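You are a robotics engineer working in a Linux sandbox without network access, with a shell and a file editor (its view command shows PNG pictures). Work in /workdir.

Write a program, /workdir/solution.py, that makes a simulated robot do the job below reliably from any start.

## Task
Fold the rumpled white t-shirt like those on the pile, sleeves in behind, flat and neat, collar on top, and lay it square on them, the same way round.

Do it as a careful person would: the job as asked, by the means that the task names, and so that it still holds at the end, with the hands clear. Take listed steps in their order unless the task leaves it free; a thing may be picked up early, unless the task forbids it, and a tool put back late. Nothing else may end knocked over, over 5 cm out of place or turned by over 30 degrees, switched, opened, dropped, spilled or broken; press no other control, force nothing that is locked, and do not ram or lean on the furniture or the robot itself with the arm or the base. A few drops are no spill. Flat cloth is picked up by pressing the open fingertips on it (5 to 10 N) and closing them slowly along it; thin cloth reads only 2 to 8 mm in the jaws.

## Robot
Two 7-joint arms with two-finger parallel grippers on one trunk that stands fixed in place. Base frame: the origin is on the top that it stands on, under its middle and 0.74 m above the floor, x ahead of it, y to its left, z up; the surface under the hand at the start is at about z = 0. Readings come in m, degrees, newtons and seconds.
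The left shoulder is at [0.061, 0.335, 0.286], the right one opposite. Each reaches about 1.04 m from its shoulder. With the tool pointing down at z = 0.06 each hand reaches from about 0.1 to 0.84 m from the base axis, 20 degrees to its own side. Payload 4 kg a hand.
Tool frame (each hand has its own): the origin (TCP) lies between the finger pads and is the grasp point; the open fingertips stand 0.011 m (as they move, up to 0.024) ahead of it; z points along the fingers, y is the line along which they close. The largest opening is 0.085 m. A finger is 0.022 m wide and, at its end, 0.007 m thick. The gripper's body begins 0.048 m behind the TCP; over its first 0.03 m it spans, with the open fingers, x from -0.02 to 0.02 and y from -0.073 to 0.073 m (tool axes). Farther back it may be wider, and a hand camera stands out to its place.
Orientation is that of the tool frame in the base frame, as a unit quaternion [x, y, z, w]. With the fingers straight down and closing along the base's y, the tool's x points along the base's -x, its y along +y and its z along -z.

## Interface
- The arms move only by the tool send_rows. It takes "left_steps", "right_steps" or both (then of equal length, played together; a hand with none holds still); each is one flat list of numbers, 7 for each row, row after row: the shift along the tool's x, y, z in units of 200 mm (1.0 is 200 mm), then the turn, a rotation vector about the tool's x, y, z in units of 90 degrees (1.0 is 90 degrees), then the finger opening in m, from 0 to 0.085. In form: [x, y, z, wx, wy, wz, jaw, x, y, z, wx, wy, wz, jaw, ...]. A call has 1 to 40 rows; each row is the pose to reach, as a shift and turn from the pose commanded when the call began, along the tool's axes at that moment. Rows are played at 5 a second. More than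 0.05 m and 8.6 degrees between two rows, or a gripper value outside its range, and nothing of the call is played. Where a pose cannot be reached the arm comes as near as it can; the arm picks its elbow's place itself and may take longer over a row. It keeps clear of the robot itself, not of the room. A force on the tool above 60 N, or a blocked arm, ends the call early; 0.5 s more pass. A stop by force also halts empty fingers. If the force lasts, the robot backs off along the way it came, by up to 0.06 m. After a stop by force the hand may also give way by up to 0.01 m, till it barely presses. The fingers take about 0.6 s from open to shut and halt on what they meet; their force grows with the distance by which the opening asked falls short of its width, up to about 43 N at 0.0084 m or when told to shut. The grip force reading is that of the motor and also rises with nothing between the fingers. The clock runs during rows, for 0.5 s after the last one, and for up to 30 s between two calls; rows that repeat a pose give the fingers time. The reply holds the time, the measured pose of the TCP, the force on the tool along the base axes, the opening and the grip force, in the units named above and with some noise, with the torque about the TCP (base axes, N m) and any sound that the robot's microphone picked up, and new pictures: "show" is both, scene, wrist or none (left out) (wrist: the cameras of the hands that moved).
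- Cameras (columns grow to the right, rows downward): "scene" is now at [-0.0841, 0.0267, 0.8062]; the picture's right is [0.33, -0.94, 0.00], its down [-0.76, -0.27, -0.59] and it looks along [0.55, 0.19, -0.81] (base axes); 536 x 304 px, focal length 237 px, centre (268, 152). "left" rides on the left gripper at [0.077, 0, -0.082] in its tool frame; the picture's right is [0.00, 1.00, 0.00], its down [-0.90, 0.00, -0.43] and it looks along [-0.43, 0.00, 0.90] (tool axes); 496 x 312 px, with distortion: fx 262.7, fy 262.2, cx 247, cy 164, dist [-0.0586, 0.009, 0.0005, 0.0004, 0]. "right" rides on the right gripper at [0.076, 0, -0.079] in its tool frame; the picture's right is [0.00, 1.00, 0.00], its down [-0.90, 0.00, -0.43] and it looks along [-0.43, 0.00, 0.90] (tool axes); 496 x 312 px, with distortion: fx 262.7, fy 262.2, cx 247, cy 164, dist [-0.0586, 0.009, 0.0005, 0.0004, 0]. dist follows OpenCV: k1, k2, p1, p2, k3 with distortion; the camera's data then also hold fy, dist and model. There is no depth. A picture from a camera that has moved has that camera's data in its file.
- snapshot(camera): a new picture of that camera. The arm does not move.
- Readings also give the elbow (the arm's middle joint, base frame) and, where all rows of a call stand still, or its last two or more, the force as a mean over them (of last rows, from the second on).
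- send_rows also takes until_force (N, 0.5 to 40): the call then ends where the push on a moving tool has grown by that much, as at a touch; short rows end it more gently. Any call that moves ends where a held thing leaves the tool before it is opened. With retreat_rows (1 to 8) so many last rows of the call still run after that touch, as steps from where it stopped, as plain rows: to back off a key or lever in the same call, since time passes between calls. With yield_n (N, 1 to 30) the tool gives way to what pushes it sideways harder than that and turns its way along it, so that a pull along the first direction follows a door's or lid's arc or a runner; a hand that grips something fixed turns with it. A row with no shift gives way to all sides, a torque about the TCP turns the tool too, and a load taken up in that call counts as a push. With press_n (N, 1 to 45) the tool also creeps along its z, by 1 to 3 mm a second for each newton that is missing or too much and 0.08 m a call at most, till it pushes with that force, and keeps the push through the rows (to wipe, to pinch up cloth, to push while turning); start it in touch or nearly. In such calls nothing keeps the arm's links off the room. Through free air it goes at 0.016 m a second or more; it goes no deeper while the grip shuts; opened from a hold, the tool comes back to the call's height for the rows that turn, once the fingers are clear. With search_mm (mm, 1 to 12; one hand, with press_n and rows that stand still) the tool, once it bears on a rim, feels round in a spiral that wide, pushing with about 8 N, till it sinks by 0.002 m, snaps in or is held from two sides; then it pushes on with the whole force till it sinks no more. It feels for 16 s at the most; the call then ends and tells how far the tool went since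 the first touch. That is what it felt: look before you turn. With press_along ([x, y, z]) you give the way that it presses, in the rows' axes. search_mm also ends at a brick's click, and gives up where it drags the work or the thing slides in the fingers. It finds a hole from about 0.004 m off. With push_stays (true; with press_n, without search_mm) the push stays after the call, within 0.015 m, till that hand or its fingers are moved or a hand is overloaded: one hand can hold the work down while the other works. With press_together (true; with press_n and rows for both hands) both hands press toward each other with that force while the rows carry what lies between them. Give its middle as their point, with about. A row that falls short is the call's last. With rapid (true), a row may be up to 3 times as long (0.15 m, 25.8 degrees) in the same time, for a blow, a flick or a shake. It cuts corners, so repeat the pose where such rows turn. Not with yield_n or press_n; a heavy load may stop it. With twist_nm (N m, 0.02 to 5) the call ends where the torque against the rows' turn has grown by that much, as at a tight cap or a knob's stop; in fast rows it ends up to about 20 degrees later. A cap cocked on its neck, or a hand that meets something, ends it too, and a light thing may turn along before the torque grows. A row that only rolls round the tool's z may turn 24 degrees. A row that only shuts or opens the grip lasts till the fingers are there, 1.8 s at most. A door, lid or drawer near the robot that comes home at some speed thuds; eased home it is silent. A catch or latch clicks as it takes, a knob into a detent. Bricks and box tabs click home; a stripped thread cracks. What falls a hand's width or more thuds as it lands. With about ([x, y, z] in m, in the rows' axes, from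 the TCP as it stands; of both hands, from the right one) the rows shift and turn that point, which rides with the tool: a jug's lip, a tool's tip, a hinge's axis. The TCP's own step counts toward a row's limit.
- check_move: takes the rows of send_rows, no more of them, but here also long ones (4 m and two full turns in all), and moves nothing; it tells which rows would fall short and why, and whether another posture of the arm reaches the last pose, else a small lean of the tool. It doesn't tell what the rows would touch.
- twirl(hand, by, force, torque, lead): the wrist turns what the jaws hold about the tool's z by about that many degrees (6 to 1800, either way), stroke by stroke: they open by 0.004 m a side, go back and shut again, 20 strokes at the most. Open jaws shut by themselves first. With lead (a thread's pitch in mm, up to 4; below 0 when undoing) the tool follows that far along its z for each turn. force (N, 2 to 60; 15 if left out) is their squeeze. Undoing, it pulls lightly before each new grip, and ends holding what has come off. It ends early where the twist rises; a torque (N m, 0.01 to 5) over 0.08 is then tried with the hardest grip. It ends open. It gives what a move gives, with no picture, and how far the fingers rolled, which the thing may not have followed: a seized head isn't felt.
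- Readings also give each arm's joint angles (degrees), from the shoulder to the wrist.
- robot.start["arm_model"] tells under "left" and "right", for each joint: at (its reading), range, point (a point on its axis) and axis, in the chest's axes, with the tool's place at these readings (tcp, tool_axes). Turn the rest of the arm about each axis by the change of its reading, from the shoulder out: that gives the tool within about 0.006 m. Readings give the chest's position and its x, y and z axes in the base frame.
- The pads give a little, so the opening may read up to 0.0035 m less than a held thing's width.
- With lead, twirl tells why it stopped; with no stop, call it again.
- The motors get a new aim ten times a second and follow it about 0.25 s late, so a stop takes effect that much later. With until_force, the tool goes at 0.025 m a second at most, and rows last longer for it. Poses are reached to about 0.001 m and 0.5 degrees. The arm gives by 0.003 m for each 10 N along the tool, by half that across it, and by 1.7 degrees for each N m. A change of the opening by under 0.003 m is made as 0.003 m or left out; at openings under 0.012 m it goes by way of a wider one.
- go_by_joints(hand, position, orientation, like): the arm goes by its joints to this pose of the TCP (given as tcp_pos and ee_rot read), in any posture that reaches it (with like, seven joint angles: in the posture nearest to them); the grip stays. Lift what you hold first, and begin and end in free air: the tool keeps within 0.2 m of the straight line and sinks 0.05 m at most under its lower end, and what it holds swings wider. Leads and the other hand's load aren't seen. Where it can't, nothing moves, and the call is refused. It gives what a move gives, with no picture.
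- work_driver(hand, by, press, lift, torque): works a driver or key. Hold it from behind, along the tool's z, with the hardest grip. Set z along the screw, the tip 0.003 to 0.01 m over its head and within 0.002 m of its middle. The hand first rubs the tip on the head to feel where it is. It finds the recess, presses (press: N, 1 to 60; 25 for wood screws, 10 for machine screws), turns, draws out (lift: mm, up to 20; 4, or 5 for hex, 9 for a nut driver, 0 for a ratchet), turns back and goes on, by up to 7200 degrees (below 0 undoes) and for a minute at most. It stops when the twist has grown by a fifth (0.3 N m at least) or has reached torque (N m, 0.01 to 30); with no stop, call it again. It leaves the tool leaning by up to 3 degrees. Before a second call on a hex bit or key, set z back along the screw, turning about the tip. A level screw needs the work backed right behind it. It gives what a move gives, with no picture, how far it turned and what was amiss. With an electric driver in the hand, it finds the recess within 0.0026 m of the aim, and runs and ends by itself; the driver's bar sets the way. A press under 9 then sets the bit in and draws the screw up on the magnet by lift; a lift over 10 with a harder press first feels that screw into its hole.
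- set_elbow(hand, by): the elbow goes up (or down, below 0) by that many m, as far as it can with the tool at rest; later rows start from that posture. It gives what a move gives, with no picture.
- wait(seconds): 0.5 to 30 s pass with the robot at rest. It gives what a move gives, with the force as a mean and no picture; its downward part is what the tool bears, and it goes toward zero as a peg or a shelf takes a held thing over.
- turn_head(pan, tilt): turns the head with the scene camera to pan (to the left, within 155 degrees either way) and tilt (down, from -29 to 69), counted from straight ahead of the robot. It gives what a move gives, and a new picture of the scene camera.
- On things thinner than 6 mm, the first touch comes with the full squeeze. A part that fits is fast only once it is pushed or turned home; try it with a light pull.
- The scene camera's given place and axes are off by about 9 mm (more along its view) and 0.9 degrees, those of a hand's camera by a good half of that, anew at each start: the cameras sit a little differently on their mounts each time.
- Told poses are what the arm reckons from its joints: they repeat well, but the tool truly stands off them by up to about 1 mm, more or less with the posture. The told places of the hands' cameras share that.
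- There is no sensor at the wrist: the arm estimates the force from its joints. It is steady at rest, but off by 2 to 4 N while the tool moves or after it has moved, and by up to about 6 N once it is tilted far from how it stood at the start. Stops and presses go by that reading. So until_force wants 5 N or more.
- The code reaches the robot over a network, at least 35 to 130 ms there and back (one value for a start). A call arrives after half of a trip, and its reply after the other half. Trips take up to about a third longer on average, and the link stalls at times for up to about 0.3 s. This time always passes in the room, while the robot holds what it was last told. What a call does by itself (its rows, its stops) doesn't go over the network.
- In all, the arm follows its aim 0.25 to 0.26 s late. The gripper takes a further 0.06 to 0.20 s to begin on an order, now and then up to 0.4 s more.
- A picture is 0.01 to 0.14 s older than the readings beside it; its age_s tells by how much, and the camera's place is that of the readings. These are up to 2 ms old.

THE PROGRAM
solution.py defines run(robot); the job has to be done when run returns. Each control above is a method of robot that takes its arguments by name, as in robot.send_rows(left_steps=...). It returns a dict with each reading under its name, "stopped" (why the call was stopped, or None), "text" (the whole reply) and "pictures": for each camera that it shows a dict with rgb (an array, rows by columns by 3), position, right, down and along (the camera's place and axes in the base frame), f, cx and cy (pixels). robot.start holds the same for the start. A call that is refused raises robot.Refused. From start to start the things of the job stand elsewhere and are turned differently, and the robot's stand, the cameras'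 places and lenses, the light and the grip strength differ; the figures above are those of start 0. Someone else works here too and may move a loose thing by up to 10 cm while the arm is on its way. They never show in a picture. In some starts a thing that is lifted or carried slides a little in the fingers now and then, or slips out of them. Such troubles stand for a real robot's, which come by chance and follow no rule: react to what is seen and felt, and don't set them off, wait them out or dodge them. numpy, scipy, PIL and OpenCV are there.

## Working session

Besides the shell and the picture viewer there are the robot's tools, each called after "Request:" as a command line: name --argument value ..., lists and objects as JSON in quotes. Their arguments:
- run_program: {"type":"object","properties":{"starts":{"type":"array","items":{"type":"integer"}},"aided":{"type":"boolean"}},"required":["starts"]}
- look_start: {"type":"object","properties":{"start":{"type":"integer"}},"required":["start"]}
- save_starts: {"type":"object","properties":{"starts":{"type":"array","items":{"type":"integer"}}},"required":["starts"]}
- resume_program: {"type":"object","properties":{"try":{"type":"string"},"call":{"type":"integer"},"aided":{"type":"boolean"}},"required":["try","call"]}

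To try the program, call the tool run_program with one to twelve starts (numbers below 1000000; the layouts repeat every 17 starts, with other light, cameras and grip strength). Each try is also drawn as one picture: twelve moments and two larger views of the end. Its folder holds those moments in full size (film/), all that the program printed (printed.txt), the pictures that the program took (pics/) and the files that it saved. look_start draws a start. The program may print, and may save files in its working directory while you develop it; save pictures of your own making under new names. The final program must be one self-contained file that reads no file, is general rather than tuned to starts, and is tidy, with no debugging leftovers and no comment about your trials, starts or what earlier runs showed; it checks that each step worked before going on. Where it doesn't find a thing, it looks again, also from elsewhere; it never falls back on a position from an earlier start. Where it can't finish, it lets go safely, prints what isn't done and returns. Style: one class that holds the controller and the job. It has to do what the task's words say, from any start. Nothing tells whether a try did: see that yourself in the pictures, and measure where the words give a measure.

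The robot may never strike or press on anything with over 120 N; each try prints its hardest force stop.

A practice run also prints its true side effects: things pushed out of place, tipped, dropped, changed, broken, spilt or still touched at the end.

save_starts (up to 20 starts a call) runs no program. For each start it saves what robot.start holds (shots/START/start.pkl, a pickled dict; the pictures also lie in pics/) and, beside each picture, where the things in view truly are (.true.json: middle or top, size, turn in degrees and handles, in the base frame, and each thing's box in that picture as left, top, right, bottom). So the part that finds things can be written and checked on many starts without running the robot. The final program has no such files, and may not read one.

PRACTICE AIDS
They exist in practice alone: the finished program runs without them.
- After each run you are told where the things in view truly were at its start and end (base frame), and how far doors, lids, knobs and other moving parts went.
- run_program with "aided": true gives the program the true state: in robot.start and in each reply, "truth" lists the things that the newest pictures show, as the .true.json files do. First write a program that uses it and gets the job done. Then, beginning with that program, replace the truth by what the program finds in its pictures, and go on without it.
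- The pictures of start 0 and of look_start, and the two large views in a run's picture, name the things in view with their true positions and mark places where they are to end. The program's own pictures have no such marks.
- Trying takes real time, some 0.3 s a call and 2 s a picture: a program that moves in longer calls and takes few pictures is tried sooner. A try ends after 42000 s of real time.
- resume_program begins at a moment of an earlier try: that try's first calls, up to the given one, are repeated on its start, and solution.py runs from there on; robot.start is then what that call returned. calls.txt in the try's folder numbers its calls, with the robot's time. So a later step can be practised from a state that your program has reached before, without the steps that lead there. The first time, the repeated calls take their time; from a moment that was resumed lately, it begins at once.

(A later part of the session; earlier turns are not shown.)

Request:
run_program --starts '[528,529,531,532,534,535,536,537,538,540,541,542]' --aided false

```text
start 528: the program ran to its end; ended at 1630 s after 537 calls; force stops 0; side effects: none; picture: runs/034_start528/film.png
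truly, at the start (base frame, m): white printed t-shirt middle [0.186, 0.13, 0.024], its own corners (two of the hem, then the upper outer ends) [[0.21, 0.149, 0.001], [0.185, 0.151, 0.001], [0.151, 0.089, 0.001], [0.167, 0.21, 0.007]], the middle of its top edge [0.211, 0.075, 0.01], 23% lying open; folded t-shirt middle [0.323, 0.424, 0.031], turned -129.0 degrees; folded t-shirt middle [0.337, 0.421, 0.01], turned -132.0 degrees
truly, at the end (base frame, m): white printed t-shirt middle [0.309, 0.431, 0.055], its own corners (two of the hem, then the upper outer ends) [[0.409, 0.405, 0.075], [0.349, 0.322, 0.062], [0.268, 0.363, 0.05], [0.32, 0.483, 0.05]], the middle of its top edge [0.378, 0.366, 0.053], 26% lying open; folded t-shirt middle [0.321, 0.426, 0.031], turned -130.0 degrees; folded t-shirt middle [0.33, 0.421, 0.01], turned -130.0 degrees

start 529: the program ran to its end; ended at 566 s after 193 calls; force stops 0; side effects: none; picture: runs/034_start529/film.png
truly, at the start (base frame, m): white printed t-shirt middle [0.378, 0.324, 0.024], its own corners (two of the hem, then the upper outer ends) [[0.394, 0.35, 0.001], [0.37, 0.343, 0.001], [0.361, 0.272, 0.001], [0.331, 0.391, 0.007]], the middle of its top edge [0.422, 0.282, 0.01], 23% lying open; folded t-shirt middle [0.475, 0.603, 0.031], turned -132.0 degrees; folded t-shirt middle [0.486, 0.599, 0.01], turned -135.0 degrees
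truly, at the end (base frame, m): white printed t-shirt middle [0.46, 0.605, 0.055], its own corners (two of the hem, then the upper outer ends) [[0.55, 0.571, 0.051], [0.51, 0.512, 0.05], [0.46, 0.553, 0.051], [0.514, 0.628, 0.05]], the middle of its top edge [0.538, 0.549, 0.05], 27% lying open; folded t-shirt middle [0.463, 0.595, 0.031], turned -127.0 degrees; folded t-shirt middle [0.476, 0.601, 0.01], turned -129.0 degrees

start 531: the program ran to its end; ended at 1987 s after 679 calls; force stops 8, the hardest at 70 N; side effects: kid pile was pushed out of place; kid pile was pushed out of place; picture: runs/034_start531/film.png
truly, at the start (base frame, m): white printed t-shirt middle [0.169, -0.139, 0.024], its own corners (two of the hem, then the upper outer ends) [[0.191, -0.161, 0.001], [0.19, -0.136, 0.001], [0.124, -0.11, 0.001], [0.246, -0.11, 0.007]], the middle of its top edge [0.118, -0.171, 0.01], 23% lying open; folded t-shirt middle [0.466, -0.284, 0.031], turned 139.0 degrees; folded t-shirt middle [0.462, -0.297, 0.01], turned 137.0 degrees
truly, at the end (base frame, m): white printed t-shirt middle [0.294, 0.01, 0.011], its own corners (two of the hem, then the upper outer ends) [[0.48, -0.081, 0.002], [0.375, -0.063, 0.005], [0.166, 0.154, 0.002], [0.21, -0.158, 0.001]], the middle of its top edge [0.156, 0.099, 0.004], 52% lying open; folded t-shirt middle [0.52, -0.37, 0.01], turned 139.0 degrees; folded t-shirt middle [0.346, -0.391, 0.025], turned 138.0 degrees

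start 532: the program ran to its end; ended at 489 s after 152 calls; force stops 0; side effects: none; picture: runs/034_start532/film.png
truly, at the start (base frame, m): white printed t-shirt middle [0.338, -0.287, 0.024], its own corners (two of the hem, then the upper outer ends) [[0.366, -0.3, 0.001], [0.356, -0.277, 0.001], [0.285, -0.274, 0.001], [0.402, -0.235, 0.007]], the middle of its top edge [0.3, -0.334, 0.01], 23% lying open; folded t-shirt middle [0.649, -0.372, 0.031], turned 128.0 degrees; folded t-shirt middle [0.64, -0.377, 0.01], turned 126.0 degrees
truly, at the end (base frame, m): white printed t-shirt middle [0.661, -0.37, 0.056], its own corners (two of the hem, then the upper outer ends) [[0.597, -0.441, 0.061], [0.573, -0.406, 0.056], [0.621, -0.332, 0.051], [0.739, -0.413, 0.053]], the middle of its top edge [0.586, -0.436, 0.062], 25% lying open; folded t-shirt middle [0.649, -0.372, 0.031], turned 128.0 degrees; folded t-shirt middle [0.64, -0.377, 0.01], turned 126.0 degrees

start 534: the program ran to its end; ended at 2498 s after 807 calls; force stops 0; side effects: none; picture: runs/034_start534/film.png
truly, at the start (base frame, m): white printed t-shirt middle [0.337, 0.493, 0.024], its own corners (two of the hem, then the upper outer ends) [[0.355, 0.517, 0.001], [0.33, 0.513, 0.001], [0.313, 0.444, 0.001], [0.299, 0.566, 0.007]], the middle of its top edge [0.375, 0.446, 0.01], 23% lying open; folded t-shirt middle [0.466, 0.739, 0.031], turned -134.0 degrees; folded t-shirt middle [0.476, 0.734, 0.01], turned -137.0 degrees
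truly, at the end (base frame, m): white printed t-shirt middle [0.447, 0.745, 0.056], its own corners (two of the hem, then the upper outer ends) [[0.549, 0.734, 0.064], [0.503, 0.658, 0.056], [0.432, 0.695, 0.051], [0.424, 0.687, 0.056]], the middle of its top edge [0.525, 0.689, 0.062], 24% lying open; folded t-shirt middle [0.457, 0.736, 0.031], turned -131.0 degrees; folded t-shirt middle [0.465, 0.735, 0.01], turned -131.0 degrees

start 535: the program ran to its end; ended at 1064 s after 311 calls; force stops 0; side effects: none; picture: runs/034_start535/film.png
truly, at the start (base frame, m): white printed t-shirt middle [0.269, -0.186, 0.024], its own corners (two of the hem, then the upper outer ends) [[0.297, -0.199, 0.001], [0.287, -0.176, 0.001], [0.216, -0.174, 0.001], [0.332, -0.133, 0.007]], the middle of its top edge [0.232, -0.234, 0.01], 23% lying open; folded t-shirt middle [0.58, -0.279, 0.031], turned 131.0 degrees
truly, at the end (base frame, m): white printed t-shirt middle [0.593, -0.29, 0.057], its own corners (two of the hem, then the upper outer ends) [[0.549, -0.378, 0.076], [0.483, -0.316, 0.058], [0.538, -0.244, 0.053], [0.636, -0.317, 0.051]], the middle of its top edge [0.532, -0.367, 0.074], 26% lying open; folded t-shirt middle [0.585, -0.293, 0.031], turned 133.0 degrees; folded t-shirt middle [0.573, -0.29, 0.01], turned 129.0 degrees

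start 536: the program ran to its end; ended at 596 s after 198 calls; force stops 0; side effects: none; picture: runs/034_start536/film.png
truly, at the start (base frame, m): white printed t-shirt middle [0.447, 0.306, 0.024], its own corners (two of the hem, then the upper outer ends) [[0.46, 0.334, 0.001], [0.436, 0.324, 0.001], [0.433, 0.253, 0.001], [0.394, 0.37, 0.007]], the middle of its top edge [0.493, 0.268, 0.01], 24% lying open; folded t-shirt middle [0.589, 0.556, 0.031], turned -129.0 degrees; folded t-shirt middle [0.604, 0.553, 0.01], turned -131.0 degrees
truly, at the end (base frame, m): white printed t-shirt middle [0.578, 0.566, 0.055], its own corners (two of the hem, then the upper outer ends) [[0.679, 0.531, 0.048], [0.648, 0.496, 0.053], [0.54, 0.507, 0.052], [0.623, 0.618, 0.051]], the middle of its top edge [0.661, 0.503, 0.05], 25% lying open; folded t-shirt middle [0.585, 0.557, 0.031], turned -126.0 degrees; folded t-shirt middle [0.599, 0.554, 0.01], turned -127.0 degrees

start 537: the program ran to its end; ended at 535 s after 165 calls; force stops 0; side effects: none; picture: runs/034_start537/film.png
truly, at the start (base frame, m): white printed t-shirt middle [0.176, -0.136, 0.024], its own corners (two of the hem, then the upper outer ends) [[0.203, -0.151, 0.001], [0.195, -0.127, 0.001], [0.125, -0.118, 0.001], [0.244, -0.089, 0.007]], the middle of its top edge [0.134, -0.179, 0.01], 23% lying open; folded t-shirt middle [0.482, -0.257, 0.031], turned 132.0 degrees; folded t-shirt middle [0.475, -0.264, 0.01], turned 129.0 degrees
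truly, at the end (base frame, m): white printed t-shirt middle [0.497, -0.25, 0.055], its own corners (two of the hem, then the upper outer ends) [[0.449, -0.347, 0.053], [0.399, -0.304, 0.054], [0.529, -0.221, 0.047], [0.472, -0.229, 0.053]], the middle of its top edge [0.41, -0.303, 0.066], 27% lying open; folded t-shirt middle [0.482, -0.257, 0.031], turned 132.0 degrees; folded t-shirt middle [0.475, -0.264, 0.01], turned 129.0 degrees

start 538: the program ran to its end; ended at 1097 s after 365 calls; force stops 0; side effects: none; picture: runs/034_start538/film.png
truly, at the start (base frame, m): white printed t-shirt middle [0.368, 0.28, 0.024], its own corners (two of the hem, then the upper outer ends) [[0.38, 0.308, 0.001], [0.358, 0.297, 0.001], [0.357, 0.227, 0.001], [0.314, 0.341, 0.007]], the middle of its top edge [0.417, 0.243, 0.01], 23% lying open; folded t-shirt middle [0.595, 0.502, 0.031], turned -136.0 degrees; folded t-shirt middle [0.604, 0.496, 0.01], turned -138.0 degrees
truly, at the end (base frame, m): white printed t-shirt middle [0.587, 0.505, 0.055], its own corners (two of the hem, then the upper outer ends) [[0.686, 0.462, 0.061], [0.622, 0.408, 0.066], [0.577, 0.506, 0.047], [0.623, 0.569, 0.051]], the middle of its top edge [0.668, 0.445, 0.055], 26% lying open; folded t-shirt middle [0.593, 0.501, 0.031], turned -129.0 degrees; folded t-shirt middle [0.606, 0.495, 0.01], turned -129.0 degrees

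start 540: the program ran to its end; ended at 1796 s after 629 calls; force stops 0; side effects: none; picture: runs/034_start540/film.png
truly, at the start (base frame, m): white printed t-shirt middle [0.378, 0.344, 0.024], its own corners (two of the hem, then the upper outer ends) [[0.395, 0.37, 0.001], [0.371, 0.364, 0.001], [0.358, 0.294, 0.001], [0.335, 0.415, 0.007]], the middle of its top edge [0.42, 0.3, 0.01], 23% lying open; folded t-shirt middle [0.493, 0.684, 0.031], turned -134.0 degrees; folded t-shirt middle [0.502, 0.679, 0.01], turned -137.0 degrees
truly, at the end (base frame, m): white printed t-shirt middle [0.475, 0.686, 0.054], its own corners (two of the hem, then the upper outer ends) [[0.57, 0.645, 0.055], [0.522, 0.592, 0.05], [0.465, 0.654, 0.057], [0.506, 0.731, 0.057]], the middle of its top edge [0.553, 0.622, 0.045], 27% lying open; folded t-shirt middle [0.484, 0.677, 0.031], turned -130.0 degrees; folded t-shirt middle [0.492, 0.675, 0.01], turned -130.0 degrees

start 541: the program ran to its end; ended at 1356 s after 441 calls; force stops 0; side effects: none; picture: runs/034_start541/film.png
truly, at the start (base frame, m): white printed t-shirt middle [0.326, 0.342, 0.024], its own corners (two of the hem, then the upper outer ends) [[0.347, 0.364, 0.001], [0.322, 0.362, 0.001], [0.298, 0.295, 0.001], [0.296, 0.418, 0.007]], the middle of its top edge [0.359, 0.291, 0.01], 24% lying open; folded t-shirt middle [0.561, 0.576, 0.031], turned -139.0 degrees; folded t-shirt middle [0.568, 0.569, 0.01], turned -141.0 degrees
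truly, at the end (base frame, m): white printed t-shirt middle [0.552, 0.578, 0.055], its own corners (two of the hem, then the upper outer ends) [[0.617, 0.507, 0.052], [0.598, 0.49, 0.052], [0.574, 0.557, 0.051], [0.614, 0.643, 0.039]], the middle of its top edge [0.614, 0.503, 0.055], 25% lying open; folded t-shirt middle [0.555, 0.572, 0.031], turned -138.0 degrees; folded t-shirt middle [0.555, 0.566, 0.01], turned -141.0 degrees

start 542: the program ran to its end; ended at 708 s after 240 calls; force stops 0; side effects: none; picture: runs/034_start542/film.png
truly, at the start (base frame, m): white printed t-shirt middle [0.411, 0.346, 0.024], its own corners (two of the hem, then the upper outer ends) [[0.415, 0.377, 0.001], [0.396, 0.36, 0.001], [0.415, 0.292, 0.001], [0.342, 0.391, 0.007]], the middle of its top edge [0.468, 0.325, 0.01], 23% lying open; folded t-shirt middle [0.447, 0.679, 0.031], turned -128.0 degrees; folded t-shirt middle [0.462, 0.677, 0.01], turned -130.0 degrees
truly, at the end (base frame, m): white printed t-shirt middle [0.435, 0.694, 0.055], its own corners (two of the hem, then the upper outer ends) [[0.527, 0.661, 0.055], [0.508, 0.62, 0.059], [0.397, 0.652, 0.05], [0.469, 0.721, 0.051]], the middle of its top edge [0.51, 0.625, 0.061], 26% lying open; folded t-shirt middle [0.44, 0.685, 0.031], turned -127.0 degrees; folded t-shirt middle [0.452, 0.687, 0.01], turned -127.0 degrees
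```

```bash
cd /workdir && python3 tools/summ2.py 034 | cut -c1-260
```

```text
034_start528 D D O D O L8.3 (cor1.6 end1.3) L () L () S [- 094] S [086 094] H 203x184 P{} p p 203x184 P{} bite C C{ple2.50 col0.94} ##(pleats)##
     D p D O D O D O10.5 L D O L L (ple3.4 cor1.2) L (ple4.3 cor1.4) D O L () S [- 098] S [087 098] H 200x189 P{} p p 199x190 P{} bite C C{bul0.97 cor0.79 ove1.02} p C{} <FINISHED> <END>
034_start529 D D O L L () L () S [- 095] S [098 095] H 213x194 P{} p 212x194 P{} bite C C{cor0.79} p C{cor0.77} <FINISHED> <END>
034_start531 D O D O L11.7 <CHECK right hand would fall short: row 19 (row 19: joint 4 a> <the arms would fall short> D O <CHECK left hand would fall short: row 11 (row 11: the arm wo> <the arms would fall short> O L (cor0.6 end0.7) L () L () S [- 088] S [078 
     D O9.8 L <the cloth was not caught> D O D D O <STOP=stopped in row 11 (right hand): the force on > <a move ended early: stopped in row 11 (right h> <STOP=stopped in row 11 (right hand): the force on > <letting go here: a move ended early: stopped in row 1
034_start532 D O D O L8.3 () S [- 094] S [088 094] H 212x186 P{} bite C C{} <FINISHED> <END>
034_start534 <REFUSED go_by_joints it found no way there; nothing moved [ > <the left hand cannot get there: it found no wa> D O D O D O D O8.6 L9.6 (ple0.9) S [- 088] S [098 088] H 213x194 P{bul0.97} p p 213x193 P{bul1.03 cor0.77} ##(bulges)##
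     p p D D D O D O D O D D O D O D O D O D O D O D O L9.6 (cor0.6) S [- 090] S9.2 [085 090] H 210x181 P{} p p 211x181 P{} bite C C{} p p C{} <FINISHED> <END>
034_start535 D D O D O L L () L10.1 <CHECK right hand would fall short: row 27 (row 27: joint 4, > <the arms would fall short> () L () L () S [- 092] S [084 092] H 221x184 P{cor1.03} ##(corners)##
     D O L9.4 (ple1.2) L (cor1.2) L () S [- 089] S [092 089] H 213x191 P{mid0.76} bite C C{} <FINISHED> <END>
034_start536 D D O D O L () S [- 089] S [083 089] H 215x176 P{} p 217x176 P{} bite C C{} p C{} <FINISHED> <END>
034_start537 D D O L11.2 (ple0.8 cor0.9 sle1.1) L9.3 (cor0.8) L () S [- 098] S [091 098] H 210x203 P{col0.94} bite C C{siz0.84 ove0.84} <FINISHED> <END>
034_start538 D D O42.6 <the arms cannot do that there> O52.7 <the arms cannot do that there> O45.0 <the arms cannot do that there> D O L (ple3.2 cor0.7 end0.6) L (ple1.9) L () S [- 094] S [095 094] H 211x195 P{cor0.83} p 210x196 P{cor0.83} bite C C{bul0.95 cor
     D p D D O L (sle0.9) S [- 086] S [103 086] H 208x194 P{} p 209x196 P{} bite C C{mid0.86} p C{mid0.86} <FINISHED> <END>
034_start540 D O L () L () S [- 098] S [091 098] H 205x192 P{} p p 206x194 P{} bite C C{ple1.88} ##(pleats)##
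     D p p D D O L8.6 () L9.3 () L () S [- 088] S [095 088] H 220x190 P{} p p 219x190 P{} bite C C{ple2.66 ove0.83} ##(pleats)##
     D <the cloth was not caught> D p p D <STOP=stopped in row 12 (left hand): the held thing> <!! stopped in row 12 (left hand): the held thing left the to> <a move ended early: stopped in row 12 (left ha> D D O L9.8 () L8.4 (ple2.0) L () S [- 092] S [092 092
034_start541 D D O L8.3 L (ple0.8) L () S [- 086] S [093 086] H 210x188 P{} p 210x189 P{} bite C C{ove0.90} p p C{ove1.02} ##(overhang)##
     D D D O8.3 L8.2 <STOP=stopped in row 8 (left hand): the held thing > <!! stopped in row 8 (left hand): the held thing left the too> <a move ended early: stopped in row 8 (left han> D O L L () L10.0 () S [- 081] S [091 081] H 204x183 P{} p 205x184 P{cor0.8
034_start542 D D O19.1 <the arms cannot do that there> O10.7 L9.3 () L () S [094 -] S [094 091] H 206x184 P{} p p 206x184 P{} bite C C{} p p C{} <FINISHED> <END>
```

```bash
cd /workdir && python3 tools/ends.py 034 side0 528,529,531,532,534,535,536,537,538,540,541,542 2>&1 | tail -3; cat tools/ends.py
```

```text
# ends.py RUN tag starts... : rectified or cropped close-ups of the final stack
import sys,glob,pickle,cv2,numpy as np
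sys.path.insert(0,'/workdir')
from job import *
run,tag=sys.argv[1:3]; T=[]
for s in sys.argv[3:]:
    for t in tag.split(','):
        fs=sorted(glob.glob(f'runs/{run}_start{s}/v*_end_{t}.pkl'),key=lambda f:int(f.split('/v')[-1].split('_')[0]))
        if not fs: T.append(np.zeros((330,400,3),'u1')); continue
        p,pile=pickle.load(open(fs[-1],'rb'))
        rgb=np.asarray(p['rgb']); P=np.array([pile['centre'].real,pile['centre'].imag,0.05])-np.array(p['position'])
        d=P@np.array(p['along']); u=p['cx']+p['f']*(P@np.array(p['right']))/d; v=p['cy']+p['f']*(P@np.array(p['down']))/d
        w=p['f']*0.34/d; k=400/w
        im=cv2.warpAffine(rgb,np.array([[k,0,200-k*u],[0,k,165-k*v]]),(400,330),flags=cv2.INTER_CUBIC)[...,::-1].copy()
        cv2.putText(im,f'{s} {t}',(3,14),0,0.5,(0,0,255),1); T.append(im)
cols=4
while len(T)%cols: T.append(T[0]*0)
cv2.imwrite('view/s.png',np.vstack([np.hstack(T[i:i+cols]) for i in range(0,len(T),cols)]))
```

```bash
cd /workdir && python3 tools/ends.py 034 side0 528 529 532 534 535 536 537 538 540 541 542 531
```

```text
(no output)
```

View /workdir/view/s.png

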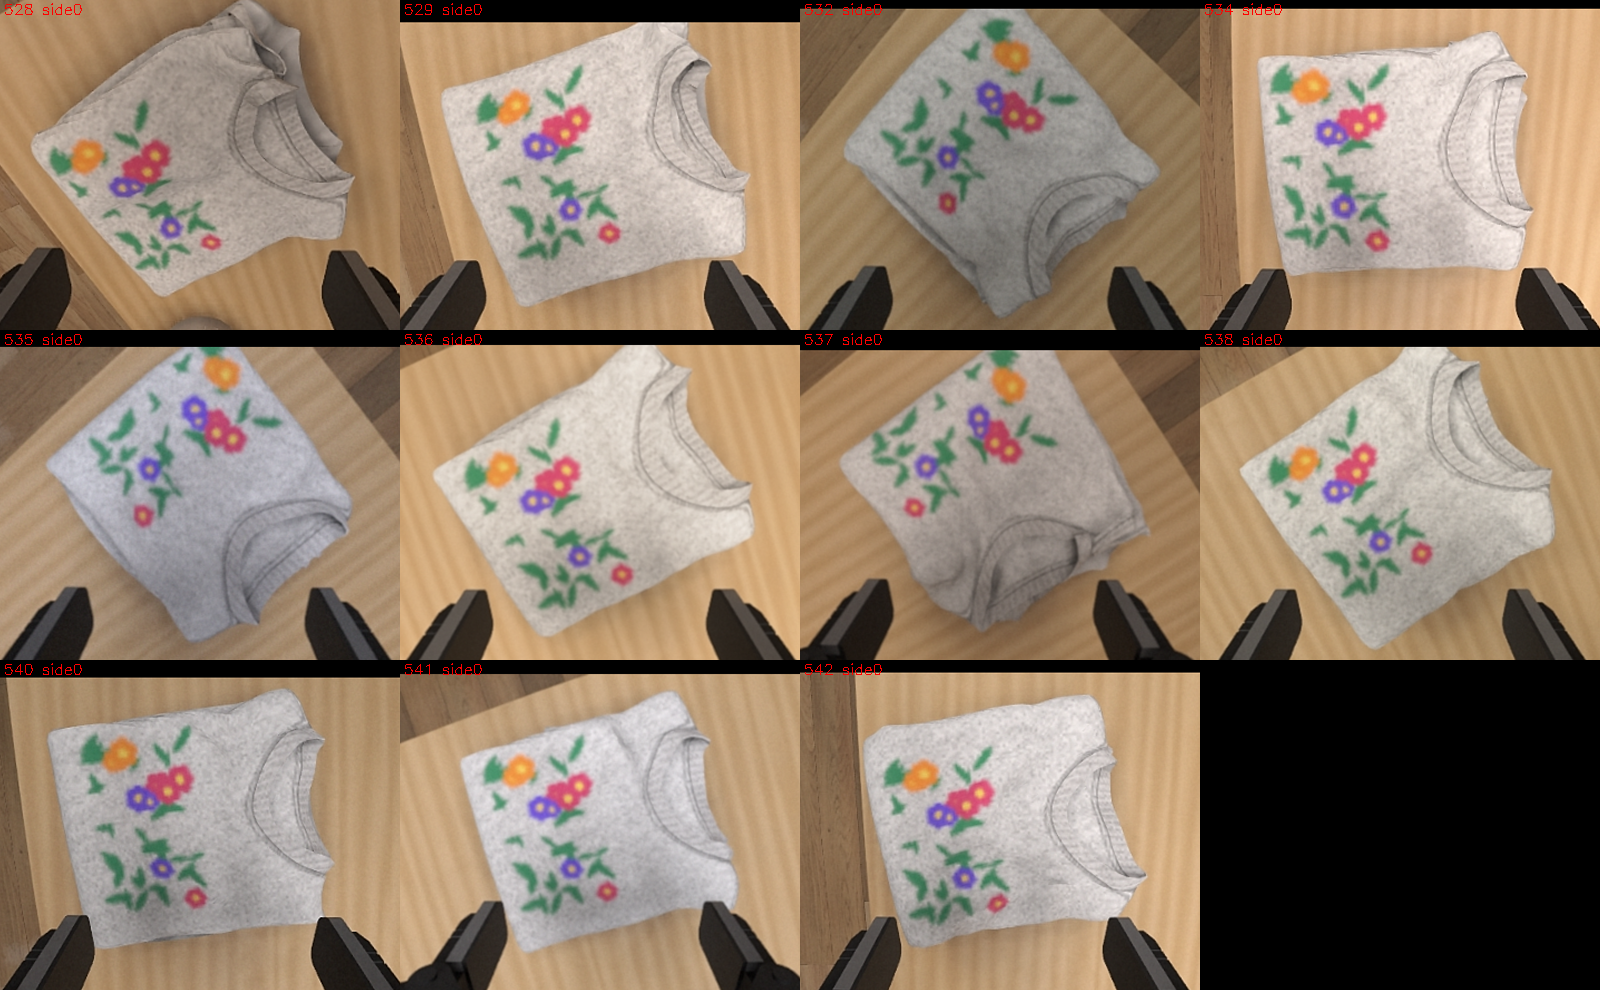

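View /workdir/runs/034_start531/film.png

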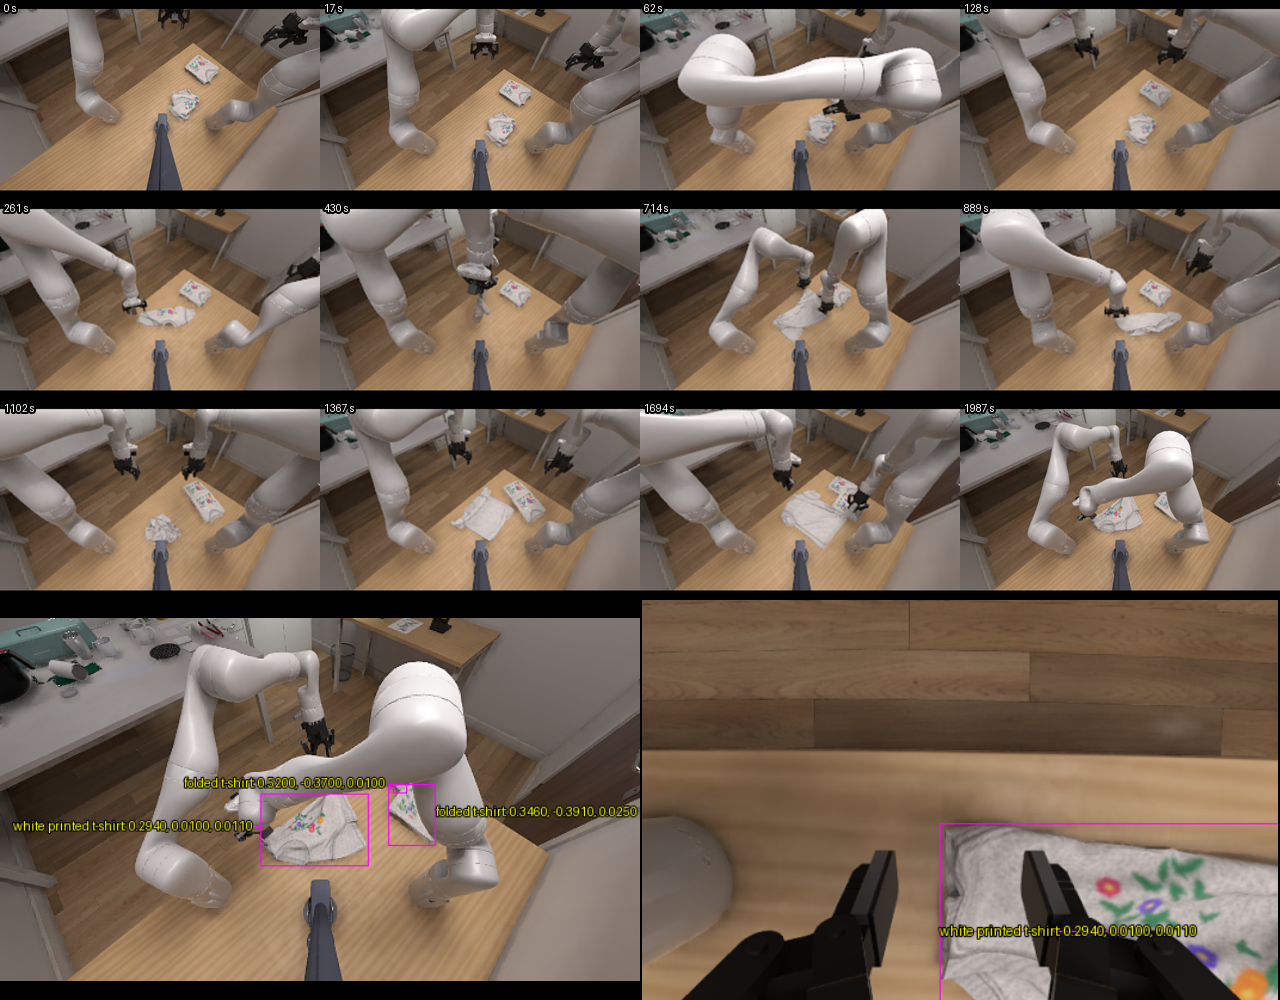

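```bash
cd /workdir && python3 tools/summ2.py 034 531 | fold -w 250; grep -a -n "STOP=" runs/034_start531/log.txt | cut -c1-220
```

```text
034_start531 D O D O L11.7 <CHECK right hand would fall short: row 19 (row 19: joint 4 a> <the arms would fall short> D O <CHECK left hand would fall short: row 11 (row 11: the arm wo> <the arms would fall short> O L (cor0.6 end0.7) L () L () S [- 08
8] S [078 088] H 214x177 P{mid1.01} ##(middle)##
     D O9.8 L <the cloth was not caught> D O D D O <STOP=stopped in row 11 (right hand): the force on > <a move ended early: stopped in row 11 (right h> <STOP=stopped in row 11 (right hand): the force on > <letting go here: a move ended early: stoppe
d in row 11 (righ> O <CHECK left hand would fall short: row 11, 12 (row 11: the ar> <the arms would fall short> O15.4 <the arms cannot do that there> D D <STOP=stopped in row 19 (right hand): the force on > <a move ended early: stopped in row 19 (rig
ht h> D <STOP=stopped in row 19 (right hand): the force on > <a move ended early: stopped in row 19 (right h> D <STOP=stopped in row 19 (right hand): the force on > <a move ended early: stopped in row 19 (right h> D D O L <the cloth has moved> L <the
 cloth has moved> L <the cloth has moved> D O <STOP=stopped in row 8 (right hand): the held thing> <!! stopped in row 8 (right hand): the held thing left the to> <a move ended early: stopped in row 8 (right ha> O33.4 <the arms cannot do that there> O
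29.9 <the arms cannot do that there> D D <STOP=stopped in row 4 (right hand): the force on t> <a move ended early: stopped in row 4 (right ha> D O L8.5 <CHECK right hand would fall short: row 20 (row 20: joint 4 a> <the arms would fall short> L9.0 D 
<a move ended early: out of reach> D <STOP=stopped in row 16 (right hand): the force on > <a move ended early: stopped in row 16 (right h> D <STOP=stopped in row 17 (right hand): the force on > <a move ended early: stopped in row 17 (right h> D D O9.
2 <not done: the shirt could not be spread out flat> <FINISHED> <END>
75:[40] t=120.5 real=10 25 feel_pile<survey<run STOP=stopped in row 10 (right hand): the force on the tool changed by as much as was asked; the commanded pose now lies on the row's line, as far along as the tool got
700:[288] t=902.7 real=45 16 move<handle<open_up<spread_out STOP=stopped in row 11 (right hand): the force on the tool passed its limit at 60 N (the readings are from after the stop); the commanded pose is now the measur
711:[291] t=911.4 real=47 11 move<let_go<recovering<spread_out STOP=stopped in row 11 (right hand): the force on the tool passed its limit at 60 N (the readings are from after the stop); the commanded pose is now the mea
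829:[342] t=1042.9 real=130 23 move<handle<draw_out<spread_out STOP=stopped in row 19 (right hand): the force on the tool passed its limit at 60 N (the readings are from after the stop); the commanded pose is now the mea
858:[356] t=1085.0 real=86 23 move<handle<draw_out<spread_out STOP=stopped in row 19 (right hand): the force on the tool passed its limit at 64 N (the readings are from after the stop); the commanded pose is now the meas
893:[371] t=1129.4 real=62 23 move<handle<draw_out<spread_out STOP=stopped in row 19 (right hand): the force on the tool passed its limit at 70 N (the readings are from after the stop); the commanded pose is now the meas
1155:[476] t=1428.6 real=33 35 move<handle<open_up<spread_out STOP=stopped in row 8 (right hand): the held thing left the tool; the commanded pose is now the measured one
1264:[521] t=1543.8 real=11 11 move<go<pinch<handle STOP=stopped in row 4 (right hand): the force on the tool passed its limit at 60 N (the readings are from after the stop); the commanded pose is now the measured one
1475:[607] t=1780.4 real=95 21 move<handle<draw_out<spread_out STOP=stopped in row 16 (right hand): the force on the tool passed its limit at 60 N (the readings are from after the stop); the commanded pose is now the mea
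1514:[624] t=1827.4 real=84 22 move<handle<draw_out<spread_out STOP=stopped in row 17 (right hand): the force on the tool passed its limit at 60 N (the readings are from after the stop); the commanded pose is now the mea
```

```bash
cd /workdir && sed -n 1062,1235p job.py
```

```text
        return ring[best], inward[best], merit[best]

    # ---------------------------------------------------------------- handling

    def holds(self, hand):
        return self.jaw[hand] == 0 and self.now[hand + "_grip_width"] > 0.0008

    def still_there(self, hand):
        """Whether the newest picture of a hand shows the cloth below it where it was seen before."""
        below, eye = place(self.pose_of(hand)), self.picture(hand)["position"]
        cells = grid(below, 0.2)
        sights = cells + (cells - place(eye)) * np.linspace(0, self.view.z, 5)[:, None, None] / (eye[2] - self.view.z)
        cloth, seen = (sample(mask, self.view.cells, sights, 0) > 0 for mask in (self.view.mask, self.view.seen))
        bare, cloth, seen = ~grown(cloth.any(0), 5), cloth[0], seen.all(0)
        view = self.top_view(hand, cells, self.view.z, self.view.with_pile, bare)
        known = view.seen & seen & (np.abs(cells - below) < 0.09)
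        wrong = known & np.where(view.cloth, bare, grown(cloth, -5))
        return (view.seen & bare).sum() < 30 or wrong.sum() <= 0.08 * known.sum()

    @staticmethod
    def pinching(p, inward, width, gap):
        """The pose at which the fingertips, that far apart, stand gap over the table with the inner one at p."""
        x, z = tool_axes(p)
        ahead = np.interp(width, [0, 0.03, 0.05, 0.065, 0.085], [FINGER, 0.0232, 0.0205, 0.0175, 0.011])
        rise = abs(np.cross(z, x)[2])
        return changed(p, -inward * width / 2, 0.009 * abs(x[2]) + (width / 2 + 0.005) * rise - ahead * z[2] + gap, width)

    def approach(self, choice, opening):
        """Brings the open fingers over their places, parks an idle arm and makes sure that the work can be done."""
        if choice.cost > FEASIBLE:
            raise Mishap("the arms cannot do that there")
        goals, hovers = {}, {}
        for hand, poses, q in zip(choice.hands, choice.poses, choice.postures):
            goals[hand], hovers[hand] = q, [changed(poses[0], jaw=opening)]
            if len(choice.hands) == 1:
                passed = self.follow(hand, q, between(poses, 5))
                goals[OTHER[hand]] = self.parking(OTHER[hand], passed, place(poses[0]))[0]
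        self.travel(goals)
        self.move(hovers, "wrist")
        if not all(self.still_there(hand) for hand in choice.hands):
            raise Mishap("the cloth has moved")
        if not self.in_reach(dict(zip(choice.hands, choice.poses[:, 1:]))):
            raise Mishap("the arms would fall short")

    def pinch(self, choice, gap, opening):
        """Presses the open fingertips on the cloth and closes the outer finger toward the inner one."""
        empty = {hand: (poses[1], inward) for hand, poses, inward in zip(choice.hands, choice.poses, choice.inward)}

        def go(*stages):
            self.move({hand: [self.pinching(*spot, share * opening, gap + above) for share, above in stages]
                       for hand, spot in empty.items()})

        for _ in range(3):
            go((1, 0.02), (1, 0.005), (1, 0), *[(width / opening, 0) for width in np.arange(opening, 0.014, -0.0078)],
               *[(0, 0)] * 4)
            empty = {hand: (changed(p, 0.005 * inward), inward) for hand, (p, inward) in empty.items()
                     if not self.holds(hand)}
            if not empty:
                return
            go((0, 0.02), (1, 0.02))
            gap -= 0.001
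        raise Mishap("the cloth was not caught")

    def handle(self, choice, gap=0.0005, opening=OPENING, parting=None, least=0.0):
        """Pinches the cloth, takes it along the chosen ways and brushes over its edge, or gently parts the fingers so far."""
        self.approach(choice, opening)
        self.pinch(choice, gap, opening)
        self.trail, ways = dict(zip(choice.hands, choice.poses[:, 1:-2])), {}
        if min(self.now[hand + "_grip_width"] for hand in choice.hands) < least:
            self.misses += 1
            raise Mishap("too few layers were caught")
        for hand, poses in zip(choice.hands, choice.poses):
            end, swept, lifted = (changed(p, jaw=parting or OPENING) for p in poses[-3:])
            release = [changed(end, jaw=0.017), swept] if parting else [end, changed((end + swept) / 2, z=end[2] + 0.002)]
            ways[hand] = [*poses[2:-2], poses[-3], *release, swept, lifted]
        self.move(ways)
        self.trail, self.doubt = {}, 0.0

    @contextmanager
    def recovering(self):
        """After a mishap in the steps within, frees the hands for another try."""
        try:
            yield
        except Mishap as mishap:
            print("trying again:", mishap)
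            self.let_go()

    def let_go(self):
        """Takes held cloth back the way it came, opens the hands and raises them."""
        trail, self.trail = self.trail, {}
        self.doubt = min(self.doubt + 0.7, 2.8)
        try:
            if any(self.holds(hand) for hand in trail):
                fine = {hand: between(poses, 8) for hand, poses in trail.items()}
                reached = sum(np.linalg.norm(poses[:, :3] - self.pose_of(hand)[:3], axis=1)
                              for hand, poses in fine.items()).argmin()
                self.move({hand: [changed(p, z=max(p[2], 0.05)) for p in poses[[reached, *range(reached // 8 * 8, -1, -8)]]]
                           for hand, poses in fine.items()})
        except Mishap as mishap:
            print("letting go here:", mishap)
        for hand in HANDS:
            p = changed(self.pose_of(hand), jaw=max(self.jaw[hand], 0.05))
            try:
                self.move({hand: [p, changed(p, z=max(p[2], HOVER))]})
            except Mishap as mishap:
                print(f"the {hand} hand stays low:", mishap)

    @staticmethod
    def laying(held, inward, lifted, end, way, turn, drop, drag, stretch=0.0):
        """Ways on which two hands lift cloth that then hangs by drop, turn it and draw it down flat along way."""
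        centre, low, high = held.mean(-1), FINGER + drop + 0.025, FINGER + drop + 0.05
        start, off = end - way * (drop + drag), (held - centre[..., None])[..., None]
        centres = np.stack(np.broadcast_arrays(centre, lifted, (lifted + start) / 2, start, end - 0.05 * way, end), 1)
        turns = np.exp(1j * np.angle(turn)[:, None] * np.array([0, 0.3, 0.65, 1, 1, 1]))[:, None]
        apart = off + unit(off) * stretch * np.array([0, 0.3, 0.5, 0.5, 0.5, 0.5])
        return (centres[:, None] + apart * turns,
                np.array([FINGER, high, high, low, 0.06, FINGER + 0.008]), np.asarray(inward)[..., None] * turns)

    # ------------------------------------------------------------ spreading out

    def draw_out(self, view, grips, level=0.0):
        """Hangs the shirt up by one of the grips, which lie on that level, and draws it down in a line; returns its end."""
        edge, inward, merit = grips
        strip = (np.linspace(-0.05, 0.48, 12)[:, None] + 1j * np.array([-0.08, 0, 0.08])).ravel()
        tip, way, cost = self.placements(strip, np.array([0, 0.46]), 4)
        cost += self.plan(tip[:, None, None] + way[:, None, None] * np.array([[0.03], [0.44]]), FINGER,
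                          way[:, None, None] * np.array([[1], [-1]])).cost
        lines = tip[:, None] + way[:, None] * np.array([-0.06, 0.2, 0.42, 0.46])
        heights = np.array([FINGER + level, 0.3, 0.56, 0.33, 0.08, FINGER + 0.008])
        dragging = self.plan(lines[:, None], heights[2:], way[:, None, None]).cost + np.abs(tip - view.centre)
        line, grip = combinations(np.argsort(cost + dragging)[:30], np.arange(len(edge)))
        held = edge[grip] + BITE * inward[grip]
        at = np.c_[held, (view.centre + 0.6 * held + 0.4 * lines[line, 0]) / 2, lines[line]]
        across = inward[grip, None] * np.exp(1j * np.angle(-way[line] / inward[grip])[:, None] * [0, 0.25, 0.55, 0.85, 1, 1])
        choice = self.choose(self.plan(at[:, None], heights, across[:, None], hover=HOVER + level),
                             cost[line] - 6 * merit[grip] + over(0.03, self.room(edge[grip], not level), 0.01))
        best = line[choice.index]
        self.handle(choice, level + 0.0005)
        self.last_seen = tip[best] + 0.23 * way[best]
        return lines[best, -1] + 0.04 * way[best]

    @staticmethod
    def far_ends(view, near):
        """The two ends of a drawn-out shirt, the one near a place first, and the ways into the cloth there."""
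        far = view.ring[np.abs(view.ring - near).argmax()]
        tips = np.array([view.ring[np.argmax(np.abs(view.ring - far) - 0.3 * np.abs(view.ring - near))], far])
        inward = np.array([unit(view.cells[view.mask & (np.abs(view.cells - tip) < 0.05)].mean() - tip) for tip in tips])
        return tips + 0.004 * inward, inward

    def spreading_places(self):
        """Places where a shirt held by two far ends can be laid so that its other corners come within reach."""
        points = (np.linspace(-0.32, 0.02, 7)[:, None] + 1j * np.linspace(-0.2, 0.2, 9)).ravel()
        origin, way, cost = self.placements(points, np.array([0.21j, -0.21j, -0.28 + 0.14j, -0.28 - 0.14j]), 5, 0.02)
        for pair, inward in (([-0.27 + 0.135j, -0.27 - 0.135j], 1), ([-0.11 + 0.17j, -0.26 - 0.03j], 0.8 - 0.6j),
                             ([-0.11 - 0.17j, -0.26 + 0.03j], 0.8 + 0.6j)):
            at = origin[:, None, None] + way[:, None, None] * np.array(pair)[:, None]
            cost = cost + 0.5 * np.minimum(self.plan(at, FINGER, inward * way[:, None, None]).cost, 3 * FEASIBLE)
        at = origin[:, None, None] + way[:, None, None] * (np.array([[0.2j], [-0.2j]]) + [-0.36, 0])
        descent = self.plan(at, FINGER + np.array([0.315, 0.008]), 1j * way[:, None, None]).cost
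        best = np.argsort(cost + descent + over(descent, 0.7 * FEASIBLE, 1))[:70]
        return origin[best], way[best], cost[best]

    def open_up(self, view, ends, inward):
        """Lifts the shirt by its two far ends and lays it out between the hands."""
        held = ends + BITE * inward
        line, places = unit(held[0] - held[1]), self.spreading_places()
        index, lifted = combinations(np.arange(len(places[0])), [held.mean(), (held.mean() + EASY_SPOT) / 2])
        origin, way, cost = (part[index] for part in places)
        turn = 1j * way / line * np.sign(dot(1j * way, line) + 1e-6)
        choice = self.choose(self.plan(*self.laying(held, inward, lifted, origin, way, turn, 0.29, 0.07)),
                             cost + np.abs(origin - 0.3 * way - held.mean()) + 5 * np.abs(lifted - held.mean()))
        self.handle(choice)
        self.last_seen = origin[choice.index] - 0.14 * way[choice.index]
```

```bash
cd /workdir && sed -n 676,760p runs/034_start531/log.txt | cut -c1-230; ls runs/034_start531 | grep "^v" | tr '\n' ' '
```

```text
     r [0.408, -0.422, 0.3] F[0.1, 1.5, -1.6] w0.0304 g0.0 q[-14, 8, 2, 99, 0, 73, 1]
[279] t=878.9 real=5 go_by_joints travel<shoot_from<watch<look
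     l [0.201, -0.165, 0.457] F[0.7, 0.7, 1.3] w0.0847 g0.0 q[73, 14, -2, 65, 1, 81, -1]
[280] t=879.6 real=2 1 move<shoot_from<watch<look
     l [0.201, -0.165, 0.457] F[0.6, 0.8, 1.1] w0.0847 g0.0 q[72, 15, -2, 65, 1, 81, 0]
LOOK (0.219,-0.196) area 0.063 cut 0
HANDLE open_up cost 7.7 total 18.4 {'right': ['(0.274,-0.416)', 21, '(0.521,-0.153)', 23, 0], 'left': ['(0.219,0.005)', 0, '(0.313,0.215)', 23, 10]}
[281] t=888.6 real=14 go_by_joints travel<approach<handle<open_up
     l [0.219, 0.02, 0.124] F[1.2, -1.3, 1.9] w0.0847 g0.0 q[63, 21, 1, 120, 0, 39, -63]
[282] t=890.8 real=5 go_by_joints travel<approach<handle<open_up
     r [0.269, -0.431, 0.124] F[1.1, 1.7, 0.3] w0.0304 g0.0 q[-43, 17, -27, 131, 16, 44, 6]
[283] t=892.0 real=3 1 move<approach<handle<open_up
     l [0.219, 0.02, 0.126] F[-0.4, -1.6, 0.9] w0.03 g0.0 q[63, 21, 1, 120, -1, 40, -62]
     r [0.27, -0.431, 0.126] F[-2.6, 1.3, 0.1] w0.0304 g0.0 q[-43, 17, -27, 131, 16, 44, 6]
[285] t=894.8 real=36 11 move<go<pinch<handle
     l [0.22, 0.003, 0.027] F[0.0, -0.9, 6.0] w0.0032 g6.8 q[64, 36, 1, 123, -1, 22, -63]
     r [0.274, -0.416, 0.028] F[-3.0, -3.2, 6.9] w0.0025 g27.4 q[-28, 39, -18, 127, 26, 40, -10]
   audit ['handle', 'open_up', 'spread_out']: left 2.7@24 right 5.0@20 clash 0.0@0 of 36
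[286] t=897.4 real=39 10 move<handle<open_up<spread_out
     l [0.253, 0.098, 0.362] F[0.8, -0.8, 1.9] w0.0029 g6.1 q[53, -2, 3, 98, 0, 84, -59]
     r [0.365, -0.311, 0.362] F[-1.5, 1.6, -1.2] w0.0025 g27.9 q[-26, 6, -33, 91, 3, 91, 3]
[287] t=900.0 real=36 10 move<handle<open_up<spread_out
     l [0.052, 0.07, 0.284] F[0.7, 0.4, 0.9] w0.0029 g6.4 q[65, -15, -14, 125, -13, 58, -97]
     r [0.262, -0.302, 0.284] F[-1.4, 0.8, -0.5] w0.0025 g27.8 q[-30, -14, -28, 121, -7, 72, 30]
[288] t=902.7 real=45 16 move<handle<open_up<spread_out STOP=stopped in row 11 (right hand): the force on the tool passed its limit at 60 N (the readings are from after the stop); the commanded pose is now the measured one
     l [0.304, 0.209, 0.041] F[0.1, 0.5, -0.2] w0.0029 g5.5 q[26, 31, 10, 132, -27, 27, -16]
     r [0.513, -0.152, 0.064] F[-2.3, 1.3, 21.9] w0.0029 g29.2 q[4, 44, -27, 96, 26, 46, -17]
trying again: a move ended early: stopped in row 11 (right hand): the force on the tool passed its limit at 60 N (the readings are from after the stop); the commanded pose is now the measured one
   audit ['let_go', 'recovering', 'spread_out']: left 2.6@4 right 5.0@8 clash 0.0@0 of 29
[289] t=905.1 real=40 8 move<let_go<recovering<spread_out
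     l [0.107, 0.1, 0.228] F[1.6, 0.1, 0.3] w0.0029 g6.3 q[61, -10, -4, 133, -13, 50, -81]
     r [0.315, -0.271, 0.227] F[-1.4, 1.4, -2.1] w0.0025 g28.2 q[-25, 0, -38, 122, 0, 57, 13]
[290] t=908.4 real=48 10 move<let_go<recovering<spread_out
     l [0.196, 0.083, 0.364] F[0.5, -1.1, 1.0] w0.0029 g5.9 q[54, -4, -6, 100, -1, 84, -73]
     r [0.327, -0.318, 0.364] F[0.1, 1.5, -0.4] w0.0025 g28.2 q[-36, -10, -30, 104, -6, 81, 20]
[291] t=911.4 real=47 11 move<let_go<recovering<spread_out STOP=stopped in row 11 (right hand): the force on the tool passed its limit at 60 N (the readings are from after the stop); the commanded pose is now the measured one
     l [0.22, 0.006, 0.054] F[0.4, -0.2, 0.0] w0.0029 g6.2 q[63, 32, 0, 121, 1, 28, -65]
     r [0.274, -0.415, 0.054] F[-0.7, 2.6, 4.0] w0.0025 g28.0 q[-33, 36, -25, 127, 26, 45, -12]
letting go here: a move ended early: stopped in row 11 (right hand): the force on the tool passed its limit at 60 N (the readings are from after the stop); the commanded pose is now the measured one
[292] t=913.7 real=53 3 move<let_go<recovering<spread_out
     l [0.22, 0.007, 0.124] F[0.1, -1.5, -0.1] w0.0503 g0.1 q[63, 23, -1, 117, 0, 41, -64]
[293] t=916.7 real=42 3 move<let_go<recovering<spread_out
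     r [0.275, -0.414, 0.124] F[-1.9, -0.3, -2.0] w0.0503 g0.1 q[-37, 26, -30, 122, 19, 58, -4]
[294] t=921.1 real=12 go_by_joints travel<shoot_from<watch<look
     l [0.22, -0.199, 0.462] F[1.0, -1.0, 1.2] w0.0503 g0.1 q[72, 26, -3, 45, 2, 96, 0]
[295] t=924.1 real=11 go_by_joints travel<shoot_from<watch<look
     r [0.544, -0.459, 0.3] F[-1.9, 0.8, -1.9] w0.0503 g0.0 q[-15, 27, 0, 72, 0, 81, 1]
[296] t=925.2 real=5 1 move<shoot_from<watch<look
     l [0.22, -0.199, 0.462] F[1.1, -1.0, 1.2] w0.0851 g0.1 q[72, 26, -3, 45, 2, 96, -1]
[297] t=929.2 real=11 go_by_joints travel<shoot_from<watch<pile_has_moved
     l [0.413, -0.196, 0.31] F[1.6, -0.2, 2.0] w0.0851 g0.0 q[56, 25, 1, 81, 0, 45, 0]
[298] t=930.8 real=5 go_by_joints travel<shoot_from<watch<pile_has_moved
     r [0.47, -0.617, 0.3] F[-0.9, 1.8, -1.3] w0.0503 g0.1 q[-35, 27, 0, 72, 0, 81, 0]
[299] t=931.5 real=3 1 move<shoot_from<watch<pile_has_moved
     l [0.413, -0.196, 0.31] F[1.6, 0.0, 2.1] w0.0851 g0.0 q[56, 25, 1, 81, 0, 45, 0]
pilebox ['pile_has_moved', 'look'] (0.362,-0.256) -151 0.356x0.368 z 0.033 fill 0.52 []
[300] t=934.3 real=8 go_by_joints travel<shoot_from<watch<look
     l [0.211, 0.003, 0.3] F[0.7, -0.8, 0.4] w0.0851 g0.1 q[61, 8, -5, 99, 1, 73, -1] UNLIKE [65, 8, 0, 99, 0, 73, 0]
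[301] t=936.2 real=5 go_by_joints travel<shoot_from<watch<look
     r [0.408, -0.47, 0.476] F[-2.0, 0.7, -1.3] w0.0503 g0.0 q[-23, 8, 0, 66, 0, 104, 0]
[302] t=937.4 real=4 1 move<shoot_from<watch<look
     r [0.408, -0.471, 0.475] F[-1.8, 0.8, -1.2] w0.0851 g0.1 q[-23, 9, 0, 66, 0, 104, 0]
[303] t=940.5 real=7 go_by_joints travel<shoot_from<watch<pile_has_moved
     r [0.47, -0.281, 0.324] F[-0.2, 0.9, 0.0] w0.0851 g0.0 q[4, 7, -3, 97, 1, 65, 0]
[304] t=941.2 real=2 1 move<shoot_from<watch<pile_has_moved
     r [0.47, -0.282, 0.325] F[-0.1, 0.8, -0.1] w0.0851 g0.0 q[4, 7, -3, 97, 0, 65, 0]
pilebox ['pile_has_moved', 'look'] (0.406,-0.287) -85 0.256x0.359 z 0.033 fill 0.66 []
LOOK (0.275,-0.218) area 0.067 cut 0
HANDLE open_up cost 7.7 total 10.6 {'right': ['(0.296,-0.428)', 9, '(0.549,-0.044)', 42, 0], 'left': ['(0.217,0.002)', 0, '(0.197,0.211)', 42, 32]}
[305] t=950.9 real=20 go_by_joints travel<approach<handle<open_up
     l [0.213, 0.016, 0.125] F[1.1, -0.6, 0.8] w0.0851 g0.0 q[45, 23, -24, 120, 14, 40, 84]
[306] t=953.1 real=5 go_by_joints travel<approach<handle<open_up
     r [0.294, -0.443, 0.125] F[-0.1, 1.9, -1.5] w0.0851 g0.1 q[-22, 18, 0, 127, 4, 45, 14]
[307] t=954.3 real=4 1 move<approach<handle<open_up
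     l [0.212, 0.017, 0.125] F[0.5, -1.3, 1.1] w0.0296 g0.0 q[45, 23, -24, 120, 14, 40, 84]
     r [0.296, -0.443, 0.125] F[0.4, 2.0, -3.6] w0.0296 g0.0 q[-22, 18, 0, 126, 4, 45, 14]
  CHECK left hand would fall short: row 11, 12 (row 11: the arm would meet the robot's body; short by 0.013 m and 5.0 degrees; another posture of the arm reaches the last pose)
trying again: the arms would fall short
[309] t=955.6 real=3 2 move<let_go<recovering<spread_out
     l [0.212, 0.017, 0.125] F[0.5, -1.3, 1.0] w0.05 g0.0 q[45, 23, -24, 120, 14, 40, 84]
[310] t=956.9 real=3 2 move<let_go<recovering<spread_out
     r [0.296, -0.443, 0.125] F[0.3, 2.0, -3.4] w0.0496 g0.1 q[-22, 18, 0, 126, 4, 45, 14]
[311] t=962.4 real=12 go_by_joints travel<shoot_from<watch<look
     l [0.258, -0.176, 0.457] F[1.7, -0.6, 1.0] w0.05 g0.1 q[67, 19, -2, 59, 1, 83, 0]
[312] t=964.6 real=4 go_by_joints travel<shoot_from<watch<look
v01_draw_out.png v02_open_up.png v03_pair.png v04_draw_out.png v05_open_up.png v06_pair.png v07_pair.png v08_draw_out.png v09_open_up.png v10_open_up.png v11_pair.png v12_flat.png v13_pair.png v14_flat.png v15_pair.png v16_flat.png v17_side.png v18_side.png v19_packet.png v20_draw_out.png v21_open_up.png v22_pair.png v23_draw_out.png v24_open_up.png v25_pair.png v26_draw_out.png v27_draw_out.png v28_open_up.png v29_open_up.png v30_open_up.png v31_draw_out.png v32_draw_out.png v33_draw_out.png v34_draw_out.png v35_draw_out.png v36_draw_out.png v37_open_up.png v38_pair.png v39_pair.png v40_pair.png v41_pair.png v42_draw_out.png v43_open_up.png v44_open_up.png v45_open_up.png v46_draw_out.png v47_draw_out.png v48_draw_out.png v49_open_up.png v50_pair.png v51_pair.png v52_draw_out.png v53_draw_out.png v54_draw_out.png v55_draw_out.png v56_draw_out.png v57_open_up.png 
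```

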